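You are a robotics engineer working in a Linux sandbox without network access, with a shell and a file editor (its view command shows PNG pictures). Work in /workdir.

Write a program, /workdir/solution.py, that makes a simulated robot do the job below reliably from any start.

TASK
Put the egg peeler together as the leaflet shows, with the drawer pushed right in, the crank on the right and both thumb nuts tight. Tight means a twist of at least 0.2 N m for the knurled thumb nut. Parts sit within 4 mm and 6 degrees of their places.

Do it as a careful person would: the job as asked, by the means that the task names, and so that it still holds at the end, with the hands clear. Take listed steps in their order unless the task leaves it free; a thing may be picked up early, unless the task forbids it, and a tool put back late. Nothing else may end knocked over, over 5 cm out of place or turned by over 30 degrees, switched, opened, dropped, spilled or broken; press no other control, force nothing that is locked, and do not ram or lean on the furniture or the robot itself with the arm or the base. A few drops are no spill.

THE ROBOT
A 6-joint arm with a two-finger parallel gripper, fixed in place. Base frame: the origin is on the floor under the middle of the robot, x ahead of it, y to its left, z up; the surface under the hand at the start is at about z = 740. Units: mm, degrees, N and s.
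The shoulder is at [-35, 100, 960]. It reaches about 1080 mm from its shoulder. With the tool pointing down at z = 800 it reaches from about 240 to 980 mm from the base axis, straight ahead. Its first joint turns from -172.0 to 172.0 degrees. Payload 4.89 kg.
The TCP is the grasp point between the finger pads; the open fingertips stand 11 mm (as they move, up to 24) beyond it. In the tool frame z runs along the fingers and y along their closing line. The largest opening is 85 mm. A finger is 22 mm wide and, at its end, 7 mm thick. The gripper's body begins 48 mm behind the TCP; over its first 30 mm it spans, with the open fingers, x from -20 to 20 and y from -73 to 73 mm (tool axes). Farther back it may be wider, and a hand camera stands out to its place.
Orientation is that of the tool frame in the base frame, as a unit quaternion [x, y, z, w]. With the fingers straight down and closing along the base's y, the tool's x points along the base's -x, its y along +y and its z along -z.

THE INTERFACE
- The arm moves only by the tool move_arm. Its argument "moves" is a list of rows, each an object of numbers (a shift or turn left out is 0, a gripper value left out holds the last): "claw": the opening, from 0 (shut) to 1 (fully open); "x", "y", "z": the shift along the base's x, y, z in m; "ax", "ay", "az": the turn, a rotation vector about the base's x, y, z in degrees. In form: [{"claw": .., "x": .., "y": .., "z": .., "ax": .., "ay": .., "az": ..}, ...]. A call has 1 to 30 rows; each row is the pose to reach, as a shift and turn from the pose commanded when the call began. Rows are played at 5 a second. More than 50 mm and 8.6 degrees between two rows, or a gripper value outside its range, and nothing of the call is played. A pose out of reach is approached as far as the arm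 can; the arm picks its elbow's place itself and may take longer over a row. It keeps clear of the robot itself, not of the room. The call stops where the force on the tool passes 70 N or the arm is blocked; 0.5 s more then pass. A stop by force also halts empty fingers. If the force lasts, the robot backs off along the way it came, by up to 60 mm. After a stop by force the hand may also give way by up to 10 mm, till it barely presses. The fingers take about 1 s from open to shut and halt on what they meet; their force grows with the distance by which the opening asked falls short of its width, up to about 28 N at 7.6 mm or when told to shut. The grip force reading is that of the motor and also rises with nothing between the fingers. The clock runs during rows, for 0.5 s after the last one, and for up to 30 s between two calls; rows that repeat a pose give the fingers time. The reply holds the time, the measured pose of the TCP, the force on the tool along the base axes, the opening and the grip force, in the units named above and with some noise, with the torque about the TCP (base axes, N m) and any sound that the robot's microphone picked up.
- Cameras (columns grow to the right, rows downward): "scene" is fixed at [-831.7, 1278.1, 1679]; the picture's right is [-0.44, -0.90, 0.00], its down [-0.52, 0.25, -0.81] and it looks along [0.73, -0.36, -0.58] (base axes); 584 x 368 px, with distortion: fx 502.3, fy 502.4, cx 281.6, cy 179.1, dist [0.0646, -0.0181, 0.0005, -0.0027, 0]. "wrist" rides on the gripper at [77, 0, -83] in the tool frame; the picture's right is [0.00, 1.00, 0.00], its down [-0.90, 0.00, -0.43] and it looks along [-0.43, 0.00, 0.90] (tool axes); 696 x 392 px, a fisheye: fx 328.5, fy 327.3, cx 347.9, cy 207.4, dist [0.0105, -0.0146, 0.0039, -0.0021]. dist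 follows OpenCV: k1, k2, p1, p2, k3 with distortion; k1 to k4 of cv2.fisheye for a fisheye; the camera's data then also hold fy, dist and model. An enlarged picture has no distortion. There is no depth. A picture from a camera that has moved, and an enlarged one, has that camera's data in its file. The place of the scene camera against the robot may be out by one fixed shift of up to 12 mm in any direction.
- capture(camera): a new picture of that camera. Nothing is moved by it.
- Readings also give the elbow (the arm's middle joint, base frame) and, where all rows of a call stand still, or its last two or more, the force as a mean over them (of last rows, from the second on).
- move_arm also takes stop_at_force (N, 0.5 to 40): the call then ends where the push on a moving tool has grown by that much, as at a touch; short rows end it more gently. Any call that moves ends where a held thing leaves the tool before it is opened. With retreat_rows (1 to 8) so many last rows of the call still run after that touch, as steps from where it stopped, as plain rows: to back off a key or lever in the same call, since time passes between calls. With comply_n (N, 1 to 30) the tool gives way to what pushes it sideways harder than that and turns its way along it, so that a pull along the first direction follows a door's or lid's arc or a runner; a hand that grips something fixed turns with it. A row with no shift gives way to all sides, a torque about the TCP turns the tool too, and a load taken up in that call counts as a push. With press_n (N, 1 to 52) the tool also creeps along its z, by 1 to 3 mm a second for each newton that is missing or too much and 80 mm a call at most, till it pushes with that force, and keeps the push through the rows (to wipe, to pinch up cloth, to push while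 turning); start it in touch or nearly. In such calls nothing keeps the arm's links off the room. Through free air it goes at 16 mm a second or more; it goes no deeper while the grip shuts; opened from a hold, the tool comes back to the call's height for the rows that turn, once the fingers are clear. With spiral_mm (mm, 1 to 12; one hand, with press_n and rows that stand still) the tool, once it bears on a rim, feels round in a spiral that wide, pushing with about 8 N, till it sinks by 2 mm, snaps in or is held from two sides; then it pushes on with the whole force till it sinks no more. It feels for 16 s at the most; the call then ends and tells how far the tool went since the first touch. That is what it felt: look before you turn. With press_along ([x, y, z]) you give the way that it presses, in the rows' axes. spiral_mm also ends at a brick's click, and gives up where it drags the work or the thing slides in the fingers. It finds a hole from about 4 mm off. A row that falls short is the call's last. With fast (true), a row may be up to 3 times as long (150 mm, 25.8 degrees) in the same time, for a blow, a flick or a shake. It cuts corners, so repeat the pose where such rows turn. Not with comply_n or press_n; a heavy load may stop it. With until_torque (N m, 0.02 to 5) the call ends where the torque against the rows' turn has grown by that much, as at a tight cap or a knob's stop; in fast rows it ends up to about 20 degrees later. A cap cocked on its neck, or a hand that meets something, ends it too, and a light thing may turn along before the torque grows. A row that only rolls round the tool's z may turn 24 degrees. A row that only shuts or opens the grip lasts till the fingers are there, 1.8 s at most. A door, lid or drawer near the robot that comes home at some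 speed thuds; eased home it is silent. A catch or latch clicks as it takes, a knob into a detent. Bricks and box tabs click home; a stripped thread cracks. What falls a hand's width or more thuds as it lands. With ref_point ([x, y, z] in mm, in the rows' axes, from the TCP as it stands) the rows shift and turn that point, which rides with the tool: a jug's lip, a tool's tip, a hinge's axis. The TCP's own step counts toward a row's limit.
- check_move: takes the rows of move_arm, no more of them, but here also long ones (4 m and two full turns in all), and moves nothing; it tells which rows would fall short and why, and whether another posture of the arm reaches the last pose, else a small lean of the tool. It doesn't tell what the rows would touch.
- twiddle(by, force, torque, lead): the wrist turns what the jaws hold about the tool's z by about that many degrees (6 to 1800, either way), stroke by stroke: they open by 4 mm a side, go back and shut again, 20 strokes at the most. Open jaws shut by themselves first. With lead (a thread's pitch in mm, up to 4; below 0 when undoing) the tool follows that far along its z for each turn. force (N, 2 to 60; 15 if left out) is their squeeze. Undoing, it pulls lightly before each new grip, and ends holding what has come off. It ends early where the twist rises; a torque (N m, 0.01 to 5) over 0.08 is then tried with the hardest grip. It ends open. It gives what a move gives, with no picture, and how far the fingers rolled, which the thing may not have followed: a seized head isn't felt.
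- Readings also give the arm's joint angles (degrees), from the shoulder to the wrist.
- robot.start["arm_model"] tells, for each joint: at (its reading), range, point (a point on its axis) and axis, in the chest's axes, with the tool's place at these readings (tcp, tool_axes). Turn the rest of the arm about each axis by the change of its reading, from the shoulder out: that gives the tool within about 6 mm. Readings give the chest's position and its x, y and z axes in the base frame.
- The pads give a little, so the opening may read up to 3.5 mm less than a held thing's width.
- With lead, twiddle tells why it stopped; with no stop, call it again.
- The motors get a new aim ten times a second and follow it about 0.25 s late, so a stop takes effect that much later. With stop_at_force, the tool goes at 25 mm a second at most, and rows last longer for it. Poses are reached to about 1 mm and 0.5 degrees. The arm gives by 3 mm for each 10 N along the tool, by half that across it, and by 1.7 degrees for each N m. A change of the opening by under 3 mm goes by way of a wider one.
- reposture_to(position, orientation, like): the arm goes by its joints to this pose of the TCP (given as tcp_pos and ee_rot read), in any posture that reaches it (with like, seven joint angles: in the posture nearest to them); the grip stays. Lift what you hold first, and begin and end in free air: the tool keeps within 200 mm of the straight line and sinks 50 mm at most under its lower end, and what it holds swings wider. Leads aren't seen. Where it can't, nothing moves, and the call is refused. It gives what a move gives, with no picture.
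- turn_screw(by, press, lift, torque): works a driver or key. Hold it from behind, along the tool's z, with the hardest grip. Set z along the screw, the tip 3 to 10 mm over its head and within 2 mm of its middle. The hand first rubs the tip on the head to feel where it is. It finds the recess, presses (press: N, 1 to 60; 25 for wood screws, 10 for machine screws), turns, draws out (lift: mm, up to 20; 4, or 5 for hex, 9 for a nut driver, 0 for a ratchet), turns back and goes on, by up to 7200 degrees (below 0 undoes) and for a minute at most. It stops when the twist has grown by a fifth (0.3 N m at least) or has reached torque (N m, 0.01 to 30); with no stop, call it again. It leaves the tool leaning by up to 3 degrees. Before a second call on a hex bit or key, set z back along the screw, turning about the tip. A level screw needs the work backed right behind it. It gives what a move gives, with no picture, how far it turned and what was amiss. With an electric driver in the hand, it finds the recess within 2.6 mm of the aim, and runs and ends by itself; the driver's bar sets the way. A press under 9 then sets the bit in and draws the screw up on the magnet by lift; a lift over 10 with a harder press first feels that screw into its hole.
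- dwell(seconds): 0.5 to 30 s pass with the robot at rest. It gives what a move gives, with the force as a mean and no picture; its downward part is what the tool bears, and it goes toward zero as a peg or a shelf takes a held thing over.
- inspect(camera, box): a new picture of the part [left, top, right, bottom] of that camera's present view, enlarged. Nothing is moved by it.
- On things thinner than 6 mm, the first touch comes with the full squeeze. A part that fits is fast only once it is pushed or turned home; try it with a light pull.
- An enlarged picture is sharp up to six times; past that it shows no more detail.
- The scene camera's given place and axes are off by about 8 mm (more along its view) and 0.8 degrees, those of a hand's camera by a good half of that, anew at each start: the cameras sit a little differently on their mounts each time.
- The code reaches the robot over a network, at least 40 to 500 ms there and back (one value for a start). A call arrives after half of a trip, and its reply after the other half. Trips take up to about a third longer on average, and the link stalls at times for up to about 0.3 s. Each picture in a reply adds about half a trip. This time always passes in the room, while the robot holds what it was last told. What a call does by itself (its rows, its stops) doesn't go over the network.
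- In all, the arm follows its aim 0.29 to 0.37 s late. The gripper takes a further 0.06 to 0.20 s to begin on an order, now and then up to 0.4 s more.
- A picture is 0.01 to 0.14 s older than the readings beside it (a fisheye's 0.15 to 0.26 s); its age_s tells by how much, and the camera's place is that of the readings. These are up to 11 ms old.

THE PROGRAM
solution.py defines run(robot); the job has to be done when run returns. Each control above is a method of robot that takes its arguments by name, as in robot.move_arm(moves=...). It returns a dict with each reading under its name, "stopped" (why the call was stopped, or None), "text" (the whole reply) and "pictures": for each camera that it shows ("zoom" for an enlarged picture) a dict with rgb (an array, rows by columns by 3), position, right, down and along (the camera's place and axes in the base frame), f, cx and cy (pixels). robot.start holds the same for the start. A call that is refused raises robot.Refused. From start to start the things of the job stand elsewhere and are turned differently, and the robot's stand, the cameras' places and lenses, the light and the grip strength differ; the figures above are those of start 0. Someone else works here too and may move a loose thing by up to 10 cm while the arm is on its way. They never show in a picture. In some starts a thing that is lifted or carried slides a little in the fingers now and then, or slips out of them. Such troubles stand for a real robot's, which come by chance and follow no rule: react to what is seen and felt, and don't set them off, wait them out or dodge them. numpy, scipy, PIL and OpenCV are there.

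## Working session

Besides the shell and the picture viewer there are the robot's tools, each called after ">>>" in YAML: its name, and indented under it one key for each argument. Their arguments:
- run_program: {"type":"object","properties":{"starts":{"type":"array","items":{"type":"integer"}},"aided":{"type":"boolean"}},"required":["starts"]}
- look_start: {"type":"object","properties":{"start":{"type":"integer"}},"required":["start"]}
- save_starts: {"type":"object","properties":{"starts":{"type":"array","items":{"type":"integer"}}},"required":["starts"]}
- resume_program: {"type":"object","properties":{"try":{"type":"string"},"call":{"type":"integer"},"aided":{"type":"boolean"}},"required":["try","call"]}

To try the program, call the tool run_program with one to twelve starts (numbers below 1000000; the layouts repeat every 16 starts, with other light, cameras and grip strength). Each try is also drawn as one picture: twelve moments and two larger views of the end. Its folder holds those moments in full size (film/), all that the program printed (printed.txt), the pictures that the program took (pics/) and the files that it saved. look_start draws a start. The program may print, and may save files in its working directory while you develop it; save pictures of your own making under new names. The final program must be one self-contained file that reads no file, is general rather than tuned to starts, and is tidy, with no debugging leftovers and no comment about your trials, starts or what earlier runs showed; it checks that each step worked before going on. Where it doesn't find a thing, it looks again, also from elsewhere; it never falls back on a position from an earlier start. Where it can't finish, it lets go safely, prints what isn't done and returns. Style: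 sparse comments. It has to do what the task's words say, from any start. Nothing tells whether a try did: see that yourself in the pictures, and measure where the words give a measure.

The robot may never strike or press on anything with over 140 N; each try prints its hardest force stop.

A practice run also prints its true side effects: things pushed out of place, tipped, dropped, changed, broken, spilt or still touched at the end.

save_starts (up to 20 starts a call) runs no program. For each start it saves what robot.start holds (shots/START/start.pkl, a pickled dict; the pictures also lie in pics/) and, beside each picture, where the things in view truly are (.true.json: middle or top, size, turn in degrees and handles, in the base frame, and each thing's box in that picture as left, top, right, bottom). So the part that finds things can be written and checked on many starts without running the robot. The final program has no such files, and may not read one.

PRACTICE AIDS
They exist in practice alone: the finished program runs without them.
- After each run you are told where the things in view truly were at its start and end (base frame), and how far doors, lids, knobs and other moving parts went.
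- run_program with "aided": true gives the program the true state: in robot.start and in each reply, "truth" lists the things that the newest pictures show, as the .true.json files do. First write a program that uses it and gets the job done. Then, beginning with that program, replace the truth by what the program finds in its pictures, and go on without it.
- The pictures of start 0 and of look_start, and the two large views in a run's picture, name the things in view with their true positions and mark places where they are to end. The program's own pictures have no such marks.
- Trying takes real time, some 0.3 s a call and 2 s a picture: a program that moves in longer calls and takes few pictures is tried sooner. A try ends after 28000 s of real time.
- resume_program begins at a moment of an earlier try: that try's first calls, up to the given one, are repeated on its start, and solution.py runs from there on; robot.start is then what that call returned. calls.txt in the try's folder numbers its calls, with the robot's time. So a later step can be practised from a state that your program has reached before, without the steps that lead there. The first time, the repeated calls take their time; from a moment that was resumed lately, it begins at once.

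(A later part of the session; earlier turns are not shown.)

>>> run_program:
  starts: [150,151,152,153,154,155,156,157]

```text
start 150: the program ran to its end; ended at 880 s after 305 calls; force stops 0; side effects: none; picture: runs/042_start150/film.png
truly, at the start (base frame, mm): egg peeler frame middle [332.0, 728.0, 817.0], turned -89.0 degrees; shell drawer middle [48.0, 613.0, 757.0], turned 138.0 degrees; rubber roller middle [-54.0, 811.0, 761.0], turned 42.0 degrees; rubber roller middle [-11.0, 763.0, 761.0], turned 42.0 degrees; feed spiral with crank middle [-115.0, 912.0, 752.0], turned 33.0 degrees; bearing bar middle [237.0, 523.0, 748.0], turned -59.0 degrees; bearing bar middle [265.0, 419.0, 748.0], turned -36.0 degrees; copper spray pipe middle [449.0, 409.0, 790.0], turned 49.0 degrees; water funnel middle [440.0, 517.0, 778.0], turned -24.0 degrees; splash guard middle [519.0, 350.0, 783.0], turned 49.0 degrees; knurled thumb nut middle [320.0, 497.0, 747.0], turned -38.0 degrees; knurled thumb nut middle [386.0, 434.0, 747.0], turned -64.0 degrees; drying stand middle [483.0, 380.0, 752.0], turned -41.0 degrees; funnel block middle [440.0, 517.0, 750.0], turned -24.0 degrees
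truly, at the end (base frame, mm): egg peeler frame middle [332.0, 728.0, 817.0], turned -89.0 degrees; shell drawer middle [321.0, 729.0, 765.0], turned -89.0 degrees; rubber roller middle [348.0, 729.0, 825.0], turned 91.0 degrees; rubber roller middle [315.0, 727.0, 825.0], turned 91.0 degrees; feed spiral with crank middle [372.0, 707.0, 833.0], turned -89.0 degrees; bearing bar middle [335.0, 616.0, 873.0], turned -89.0 degrees; bearing bar middle [331.0, 840.0, 873.0], turned -89.0 degrees; copper spray pipe middle [332.0, 727.0, 909.0], turned 91.0 degrees; water funnel middle [333.0, 727.0, 971.0], turned -8.0 degrees; splash guard middle [293.0, 728.0, 873.0], turned 91.0 degrees; knurled thumb nut middle [275.0, 839.0, 888.0], turned -43.0 degrees; knurled thumb nut middle [279.0, 615.0, 888.0], turned -130.0 degrees
The egg peeler is put together.

start 151: the program ran to its end; ended at 1045 s after 329 calls; force stops 0; side effects: none; picture: runs/042_start151/film.png
truly, at the start (base frame, mm): egg peeler frame middle [301.0, 719.0, 817.0], turned -47.0 degrees; shell drawer middle [144.0, 581.0, 757.0], turned 24.0 degrees; rubber roller middle [6.0, 787.0, 761.0], turned 56.0 degrees; rubber roller middle [59.0, 751.0, 761.0], turned 56.0 degrees; feed spiral with crank middle [-98.0, 948.0, 752.0], turned 46.0 degrees; bearing bar middle [220.0, 440.0, 748.0], turned -64.0 degrees; bearing bar middle [296.0, 402.0, 748.0], turned -21.0 degrees; copper spray pipe middle [414.0, 371.0, 790.0], turned 52.0 degrees; water funnel middle [431.0, 580.0, 778.0], turned -37.0 degrees; splash guard middle [487.0, 314.0, 783.0], turned 52.0 degrees; knurled thumb nut middle [373.0, 515.0, 747.0], turned -108.0 degrees; funnel block middle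 [431.0, 580.0, 750.0], turned -37.0 degrees; drying stand middle [450.0, 343.0, 752.0], turned -38.0 degrees
truly, at the end (base frame, mm): egg peeler frame middle [299.0, 723.0, 817.0], turned -32.0 degrees; shell drawer middle [294.0, 713.0, 765.0], turned -32.0 degrees; rubber roller middle [308.0, 736.0, 825.0], turned 148.0 degrees; rubber roller middle [291.0, 710.0, 825.0], turned 148.0 degrees; feed spiral with crank middle [337.0, 740.0, 833.0], turned -32.0 degrees; bearing bar middle [395.0, 663.0, 873.0], turned -32.0 degrees; bearing bar middle [205.0, 782.0, 873.0], turned -32.0 degrees; copper spray pipe middle [300.0, 723.0, 909.0], turned 148.0 degrees; water funnel middle [300.0, 723.0, 971.0], turned -129.0 degrees; splash guard middle [278.0, 689.0, 873.0], turned 148.0 degrees; knurled thumb nut middle [175.0, 736.0, 888.0], turned -119.0 degrees; knurled thumb nut middle [365.0, 617.0, 888.0], turned -163.0 degrees
The egg peeler is put together.

start 152: the program ran to its end; ended at 1139 s after 376 calls; force stops 0; side effects: none; picture: runs/042_start152/film.png
truly, at the start (base frame, mm): egg peeler frame middle [733.0, 422.0, 817.0], turned 9.0 degrees; shell drawer middle [452.0, 462.0, 757.0], turned -90.0 degrees; rubber roller middle [613.0, 703.0, 761.0], turned -19.0 degrees; rubber roller middle [592.0, 643.0, 761.0], turned -19.0 degrees; feed spiral with crank middle [566.0, 850.0, 752.0], turned 8.0 degrees; bearing bar middle [457.0, 299.0, 748.0], turned 127.0 degrees; bearing bar middle [602.0, -15.0, 748.0], turned -76.0 degrees; copper spray pipe middle [581.0, 135.0, 790.0], turned -1.0 degrees; water funnel middle [594.0, 266.0, 773.0], turned 7.0 degrees; splash guard middle [580.0, 43.0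, 783.0], turned -1.0 degrees; knurled thumb nut middle [744.0, 277.0, 747.0], turned 57.0 degrees; knurled thumb nut middle [867.0, 246.0, 747.0], turned -117.0 degrees; drying stand middle [581.0, 90.0, 752.0], turned -91.0 degrees; funnel block middle [680.0, 200.0, 750.0], turned -90.0 degrees; blue tea mug middle [960.0, -50.0, 780.0], turned 30.0 degrees
truly, at the end (base frame, mm): egg peeler frame middle [719.0, 447.0, 817.0], turned -80.0 degrees; shell drawer middle [708.0, 446.0, 765.0], turned -80.0 degrees; rubber roller middle [736.0, 450.0, 825.0], turned 100.0 degrees; rubber roller middle [703.0, 444.0, 825.0], turned 100.0 degrees; feed spiral with crank middle [757.0, 429.0, 833.0], turned -80.0 degrees; bearing bar middle [700.0, 558.0, 873.0], turned 100.0 degrees; bearing bar middle [737.0, 336.0, 873.0], turned -80.0 degrees; copper spray pipe middle [719.0, 447.0, 910.0], turned -80.0 degrees; water funnel middle [719.0, 447.0, 971.0], turned 16.0 degrees; splash guard middle [680.0, 441.0, 873.0], turned 100.0 degrees; knurled thumb nut middle [684.0, 328.0, 888.0], turned -34.0 degrees; knurled thumb nut middle [645.0, 548.0, 888.0], turned -152.0 degrees
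feed spiral: it slipped out of the fingers
The egg peeler is put together.

start 153: the program ran to its end; ended at 1226 s after 402 calls; force stops 0; side effects: none; picture: runs/042_start153/film.png
truly, at the start (base frame, mm): egg peeler frame middle [315.0, 767.0, 817.0], turned -58.0 degrees; shell drawer middle [178.0, 632.0, 757.0], turned -51.0 degrees; rubber roller middle [64.0, 884.0, 761.0], turned 51.0 degrees; rubber roller middle [114.0, 844.0, 761.0], turned 51.0 degrees; feed spiral with crank middle [-57.0, 949.0, 752.0], turned 62.0 degrees; bearing bar middle [340.0, 447.0, 748.0], turned -40.0 degrees; bearing bar middle [411.0, 416.0, 748.0], turned -52.0 degrees; copper spray pipe middle [559.0, 477.0, 790.0], turned 42.0 degrees; water funnel middle [452.0, 639.0, 773.0], turned -26.0 degrees; splash guard middle [621.0, 409.0, 783.0], turned 42.0 degrees; knurled thumb nut middle [353.0, 544.0, 747.0], turned -125.0 degrees; knurled thumb nut middle [416.0, 532.0, 747.0], turned -80.0 degrees; funnel block middle [516.0, 587.0, 750.0], turned -45.0 degrees; drying stand middle [589.0, 444.0, 752.0], turned -48.0 degrees
truly, at the end (base frame, mm): egg peeler frame middle [291.0, 754.0, 817.0], turned -50.0 degrees; shell drawer middle [283.0, 747.0, 765.0], turned -50.0 degrees; rubber roller middle [281.0, 742.0, 825.0], turned 130.0 degrees; rubber roller middle [305.0, 764.0, 825.0], turned 130.0 degrees; feed spiral with crank middle [338.0, 761.0, 833.0], turned -50.0 degrees; bearing bar middle [363.0, 667.0, 873.0], turned -50.0 degrees; bearing bar middle [220.0, 840.0, 873.0], turned -50.0 degrees; copper spray pipe middle [292.0, 754.0, 909.0], turned 130.0 degrees; water funnel middle [292.0, 754.0, 971.0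], turned -76.0 degrees; splash guard middle [261.0, 729.0, 873.0], turned 130.0 degrees; knurled thumb nut middle [320.0, 633.0, 888.0], turned -154.0 degrees; knurled thumb nut middle [177.0, 805.0, 888.0], turned -103.0 degrees
drawer: the shell drawer is not where it was
The egg peeler is put together.

start 154: the program ran to its end; ended at 1322 s after 408 calls; force stops 0; side effects: none; picture: runs/042_start154/film.png
truly, at the start (base frame, mm): egg peeler frame middle [450.0, 803.0, 817.0], turned -134.0 degrees; shell drawer middle [287.0, 645.0, 757.0], turned -47.0 degrees; rubber roller middle [73.0, 793.0, 761.0], turned 70.0 degrees; rubber roller middle [133.0, 770.0, 761.0], turned 70.0 degrees; feed spiral with crank middle [15.0, 941.0, 752.0], turned 57.0 degrees; bearing bar middle [245.0, 519.0, 748.0], turned 35.0 degrees; bearing bar middle [733.0, 385.0, 748.0], turned -63.0 degrees; copper spray pipe middle [603.0, 501.0, 790.0], turned 46.0 degrees; water funnel middle [563.0, 700.0, 773.0], turned 52.0 degrees; splash guard middle [669.0, 437.0, 783.0], turned 46.0 degrees; knurled thumb nut middle [490.0, 605.0, 747.0], turned 179.0 degrees; knurled thumb nut middle [458.0, 642.0, 747.0], turned 59.0 degrees
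truly, at the end (base frame, mm): egg peeler frame middle [463.0, 734.0, 817.0], turned -28.0 degrees; shell drawer middle [458.0, 724.0, 765.0], turned -28.0 degrees; rubber roller middle [472.0, 749.0, 825.0], turned -28.0 degrees; rubber roller middle [456.0, 720.0, 825.0], turned -28.0 degrees; feed spiral with crank middle [507.0, 760.0, 833.0], turned -28.0 degrees; bearing bar middle [563.0, 681.0, 873.0], turned -28.0 degrees; bearing bar middle [365.0, 787.0, 873.0], turned -28.0 degrees; copper spray pipe middle [464.0, 734.0, 909.0], turned 152.0 degrees; water funnel middle [463.0, 735.0, 971.0], turned 69.0 degrees; splash guard middle [445.0, 699.0, 873.0], turned -28.0 degrees; knurled thumb nut middle [536.0, 633.0, 888.0], turned 128.0 degrees; knurled thumb nut middle [338.0, 738.0, 888.0], turned -52.0 degrees
left bar: it slipped out of the fingers
The egg peeler is put together.

start 155: the program ran to its end; ended at 1423 s after 459 calls; force stops 0; side effects: none; picture: runs/042_start155/film.png
truly, at the start (base frame, mm): egg peeler frame middle [424.0, 782.0, 817.0], turned 4.0 degrees; shell drawer middle [270.0, 556.0, 757.0], turned 134.0 degrees; rubber roller middle [60.0, 788.0, 761.0], turned 42.0 degrees; rubber roller middle [103.0, 740.0, 761.0], turned 42.0 degrees; feed spiral with crank middle [59.0, 945.0, 752.0], turned 42.0 degrees; bearing bar middle [349.0, 426.0, 748.0], turned -47.0 degrees; bearing bar middle [389.0, 377.0, 748.0], turned -44.0 degrees; copper spray pipe middle [563.0, 464.0, 790.0], turned 49.0 degrees; water funnel middle [667.0, 301.0, 773.0], turned -65.0 degrees; splash guard middle [633.0, 404.0, 783.0], turned 49.0 degrees; knurled thumb nut middle [483.0, 521.0, 747.0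], turned -101.0 degrees; knurled thumb nut middle [506.0, 627.0, 747.0], turned -12.0 degrees; roller rest middle [82.0, 764.0, 749.0], turned -48.0 degrees
truly, at the end (base frame, mm): egg peeler frame middle [399.0, 749.0, 817.0], turned -42.0 degrees; shell drawer middle [392.0, 740.0, 765.0], turned -42.0 degrees; rubber roller middle [410.0, 762.0, 825.0], turned 138.0 degrees; rubber roller middle [387.0, 736.0, 825.0], turned 138.0 degrees; feed spiral with crank middle [440.0, 758.0, 833.0], turned -42.0 degrees; bearing bar middle [315.0, 823.0, 873.0], turned -42.0 degrees; bearing bar middle [483.0, 674.0, 873.0], turned -42.0 degrees; copper spray pipe middle [400.0, 748.0, 909.0], turned 138.0 degrees; water funnel middle [400.0, 748.0, 971.0], turned -16.0 degrees; splash guard middle [371.0, 719.0, 873.0], turned 138.0 degrees; knurled thumb nut middle [279.0, 782.0, 888.0], turned -146.0 degrees; knurled thumb nut middle [446.0, 633.0, 888.0], turned -122.0 degrees
feed spiral: it slipped out of the fingers
left nut: it slipped out of the fingers
right nut: it slipped out of the fingers
The egg peeler is put together.

start 156: the program ran to its end; ended at 1198 s after 421 calls; force stops 0; side effects: none; picture: runs/042_start156/film.png
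truly, at the start (base frame, mm): egg peeler frame middle [281.0, 754.0, 817.0], turned -44.0 degrees; shell drawer middle [227.0, 522.0, 757.0], turned -51.0 degrees; rubber roller middle [61.0, 860.0, 761.0], turned 46.0 degrees; rubber roller middle [107.0, 815.0, 761.0], turned 46.0 degrees; feed spiral with crank middle [-17.0, 965.0, 752.0], turned 69.0 degrees; bearing bar middle [297.0, 399.0, 748.0], turned 134.0 degrees; bearing bar middle [348.0, 389.0, 748.0], turned 140.0 degrees; copper spray pipe middle [455.0, 422.0, 790.0], turned 47.0 degrees; water funnel middle [516.0, 660.0, 773.0], turned 160.0 degrees; splash guard middle [523.0, 359.0, 783.0], turned 47.0 degrees; knurled thumb nut middle [346.0, 587.0, 747.0], turned -96.0 degrees; knurled thumb nut middle [446.0, 490.0, 747.0], turned 108.0 degrees; drying stand middle [488.0, 391.0, 752.0], turned -43.0 degrees
truly, at the end (base frame, mm): egg peeler frame middle [281.0, 754.0, 817.0], turned -44.0 degrees; shell drawer middle [273.0, 747.0, 765.0], turned -44.0 degrees; rubber roller middle [270.0, 743.0, 825.0], turned 136.0 degrees; rubber roller middle [293.0, 767.0, 825.0], turned 136.0 degrees; feed spiral with crank middle [327.0, 766.0, 833.0], turned -44.0 degrees; bearing bar middle [309.0, 388.0, 749.0], turned -134.0 degrees; bearing bar middle [349.0, 388.0, 748.0], turned 139.0 degrees; copper spray pipe middle [455.0, 422.0, 790.0], turned 47.0 degrees; water funnel middle [516.0, 660.0, 773.0], turned 160.0 degrees; splash guard middle [523.0, 359.0, 783.0], turned 47.0 degrees; knurled thumb nut middle [346.0, 587.0, 747.0], turned -96.0 degrees; knurled thumb nut middle [446.0, 490.0, 747.0], turned 108.0 degrees; drying stand middle [488.0, 391.0, 752.0], turned -43.0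 degrees; funnel block middle [481.0, 551.0, 750.0], turned -45.0 degrees
back roller: it slipped out of the fingers
left bar: it slipped out of the fingers
left bar: the fingers met something above the bearing bar
left bar: the fingers met something above the bearing bar
left bar: the fingers met something above the bearing bar
left bar: the fingers met something above the bearing bar
left bar: the fingers met something above the bearing bar
left bar: the fingers met something above the bearing bar
Not done: left bar, right bar, left nut, right nut, splash guard, spray pipe, funnel

start 157: the program ran to its end; ended at 960 s after 298 calls; force stops 0; side effects: none; picture: runs/042_start157/film.png
truly, at the start (base frame, mm): egg peeler frame middle [273.0, 675.0, 817.0], turned -36.0 degrees; shell drawer middle [161.0, 514.0, 757.0], turned -45.0 degrees; rubber roller middle [78.0, 877.0, 761.0], turned 44.0 degrees; rubber roller middle [123.0, 831.0, 761.0], turned 44.0 degrees; feed spiral with crank middle [-4.0, 930.0, 752.0], turned 40.0 degrees; bearing bar middle [276.0, 383.0, 748.0], turned -95.0 degrees; bearing bar middle [366.0, 309.0, 748.0], turned -26.0 degrees; copper spray pipe middle [495.0, 321.0, 790.0], turned 48.0 degrees; water funnel middle [370.0, 494.0, 773.0], turned 97.0 degrees; splash guard middle [563.0, 259.0, 783.0], turned 48.0 degrees; knurled thumb nut middle [482.0, 623.0, 747.0], turned 165.0 degrees; knurled thumb nut middle [528.0, 596.0, 747.0], turned 128.0 degrees
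truly, at the end (base frame, mm): egg peeler frame middle [273.0, 675.0, 817.0], turned -36.0 degrees; shell drawer middle [266.0, 666.0, 765.0], turned -36.0 degrees; rubber roller middle [283.0, 689.0, 825.0], turned 144.0 degrees; rubber roller middle [263.0, 661.0, 825.0], turned 144.0 degrees; feed spiral with crank middle [313.0, 688.0, 833.0], turned -36.0 degrees; bearing bar middle [364.0, 608.0, 873.0], turned -36.0 degrees; bearing bar middle [182.0, 741.0, 873.0], turned -36.0 degrees; copper spray pipe middle [273.0, 674.0, 909.0], turned 144.0 degrees; water funnel middle [274.0, 674.0, 971.0], turned -179.0 degrees; splash guard middle [250.0, 642.0, 873.0], turned 144.0 degrees; knurled thumb nut middle [150.0, 696.0, 888.0], turned 146.0 degrees; knurled thumb nut middle [331.0, 564.0, 888.0], turned 105.0 degrees
The egg peeler is put together.
```

```bash
cd /workdir && ls runs/042_start156 runs/042_start156/pics | head -150 && cat runs/042_start156/printed.txt && tail -60 runs/042_start156/calls.txt | cut -c1-220
```

```text
runs/042_start156:
calls.txt
film
film.png
pics
printed.txt
solution.py

runs/042_start156/pics:
000_scene.json
000_scene.png
000_wrist.json
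000_wrist.png
002_wrist.json
002_wrist.png
004_wrist.json
004_wrist.png
007_wrist.json
007_wrist.png
009_wrist.json
009_wrist.png
011_wrist.json
011_wrist.png
014_wrist.json
014_wrist.png
016_wrist.json
016_wrist.png
019_wrist.json
019_wrist.png
021_wrist.json
021_wrist.png
024_wrist.json
024_wrist.png
028_zoom.json
028_zoom.png
031_zoom.json
031_zoom.png
033_zoom.json
033_zoom.png
036_zoom.json
036_zoom.png
038_zoom.json
038_zoom.png
041_zoom.json
041_zoom.png
049_wrist.json
049_wrist.png
069_zoom.json
069_zoom.png
071_zoom.json
071_zoom.png
074_zoom.json
074_zoom.png
081_zoom.json
081_zoom.png
097_zoom.json
097_zoom.png
099_zoom.json
099_zoom.png
102_zoom.json
102_zoom.png
110_wrist.json
110_wrist.png
113_wrist.json
113_wrist.png
115_wrist.json
115_wrist.png
117_wrist.json
117_wrist.png
119_wrist.json
119_wrist.png
121_wrist.json
121_wrist.png
124_wrist.json
124_wrist.png
126_wrist.json
126_wrist.png
128_wrist.json
128_wrist.png
130_wrist.json
130_wrist.png
133_zoom.json
133_zoom.png
135_zoom.json
135_zoom.png
137_zoom.json
137_zoom.png
141_zoom.json
141_zoom.png
143_zoom.json
143_zoom.png
145_zoom.json
145_zoom.png
148_zoom.json
148_zoom.png
152_zoom.json
152_zoom.png
159_zoom.json
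159_zoom.png
170_zoom.json
170_zoom.png
172_zoom.json
172_zoom.png
174_zoom.json
174_zoom.png
182_zoom.json
182_zoom.png
193_zoom.json
193_zoom.png
195_zoom.json
195_zoom.png
197_zoom.json
197_zoom.png
206_wrist.json
206_wrist.png
208_wrist.json
208_wrist.png
210_wrist.json
210_wrist.png
212_wrist.json
212_wrist.png
215_wrist.json
215_wrist.png
217_wrist.json
217_wrist.png
219_wrist.json
219_wrist.png
221_wrist.json
221_wrist.png
223_wrist.json
223_wrist.png
225_wrist.json
225_wrist.png
227_zoom.json
227_zoom.png
230_zoom.json
230_zoom.png
232_zoom.json
232_zoom.png
236_zoom.json
236_zoom.png
238_zoom.json
238_zoom.png
240_zoom.json
240_zoom.png
242_zoom.json
242_zoom.png
245_zoom.json
245_zoom.png
250_wrist.json
back roller: it slipped out of the fingers
left bar: it slipped out of the fingers
left bar: the fingers met something above the bearing bar
left bar: the fingers met something above the bearing bar
left bar: the fingers met something above the bearing bar
left bar: the fingers met something above the bearing bar
left bar: the fingers met something above the bearing bar
left bar: the fingers met something above the bearing bar
Not done: left bar, right bar, left nut, right nut, splash guard, spray pipe, funnel
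362 964.0 s inspect
363 968.4 s move_arm
364 968.5 s inspect
365 972.9 s move_arm
366 973.1 s inspect
367 1008.9 s move_arm
368 1011.0 s move_arm
369 1011.1 s inspect
370 1016.1 s move_arm
371 1016.3 s inspect
372 1018.9 s move_arm
373 1019.0 s inspect
374 1023.4 s move_arm
375 1023.6 s inspect
376 1059.8 s move_arm
377 1059.9 s inspect
378 1060.9 s move_arm
379 1064.2 s move_arm
380 1068.0 s move_arm
381 1070.9 s move_arm
382 1073.8 s move_arm
383 1073.9 s capture
384 1076.3 s move_arm
385 1076.5 s capture
386 1078.9 s move_arm
387 1079.0 s capture
388 1081.0 s move_arm
389 1081.1 s capture
390 1083.5 s move_arm
391 1083.6 s capture
392 1086.0 s move_arm
393 1086.2 s capture
394 1088.4 s move_arm
395 1088.5 s capture
396 1091.1 s move_arm
397 1091.2 s capture
398 1093.8 s move_arm
399 1093.9 s capture
400 1096.5 s move_arm
401 1096.7 s capture
402 1101.7 s move_arm
403 1101.8 s inspect
404 1106.2 s move_arm
405 1106.4 s inspect
406 1110.8 s move_arm
407 1110.9 s inspect
408 1139.8 s move_arm
409 1142.0 s move_arm
410 1142.1 s inspect
411 1146.9 s move_arm
412 1147.0 s inspect
413 1149.7 s move_arm
414 1149.8 s inspect
415 1154.2 s move_arm
416 1154.3 s inspect
417 1189.1 s move_arm
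418 1189.2 s inspect
419 1190.3 s move_arm
420 1193.8 s move_arm
421 1197.5 s move_arm
```

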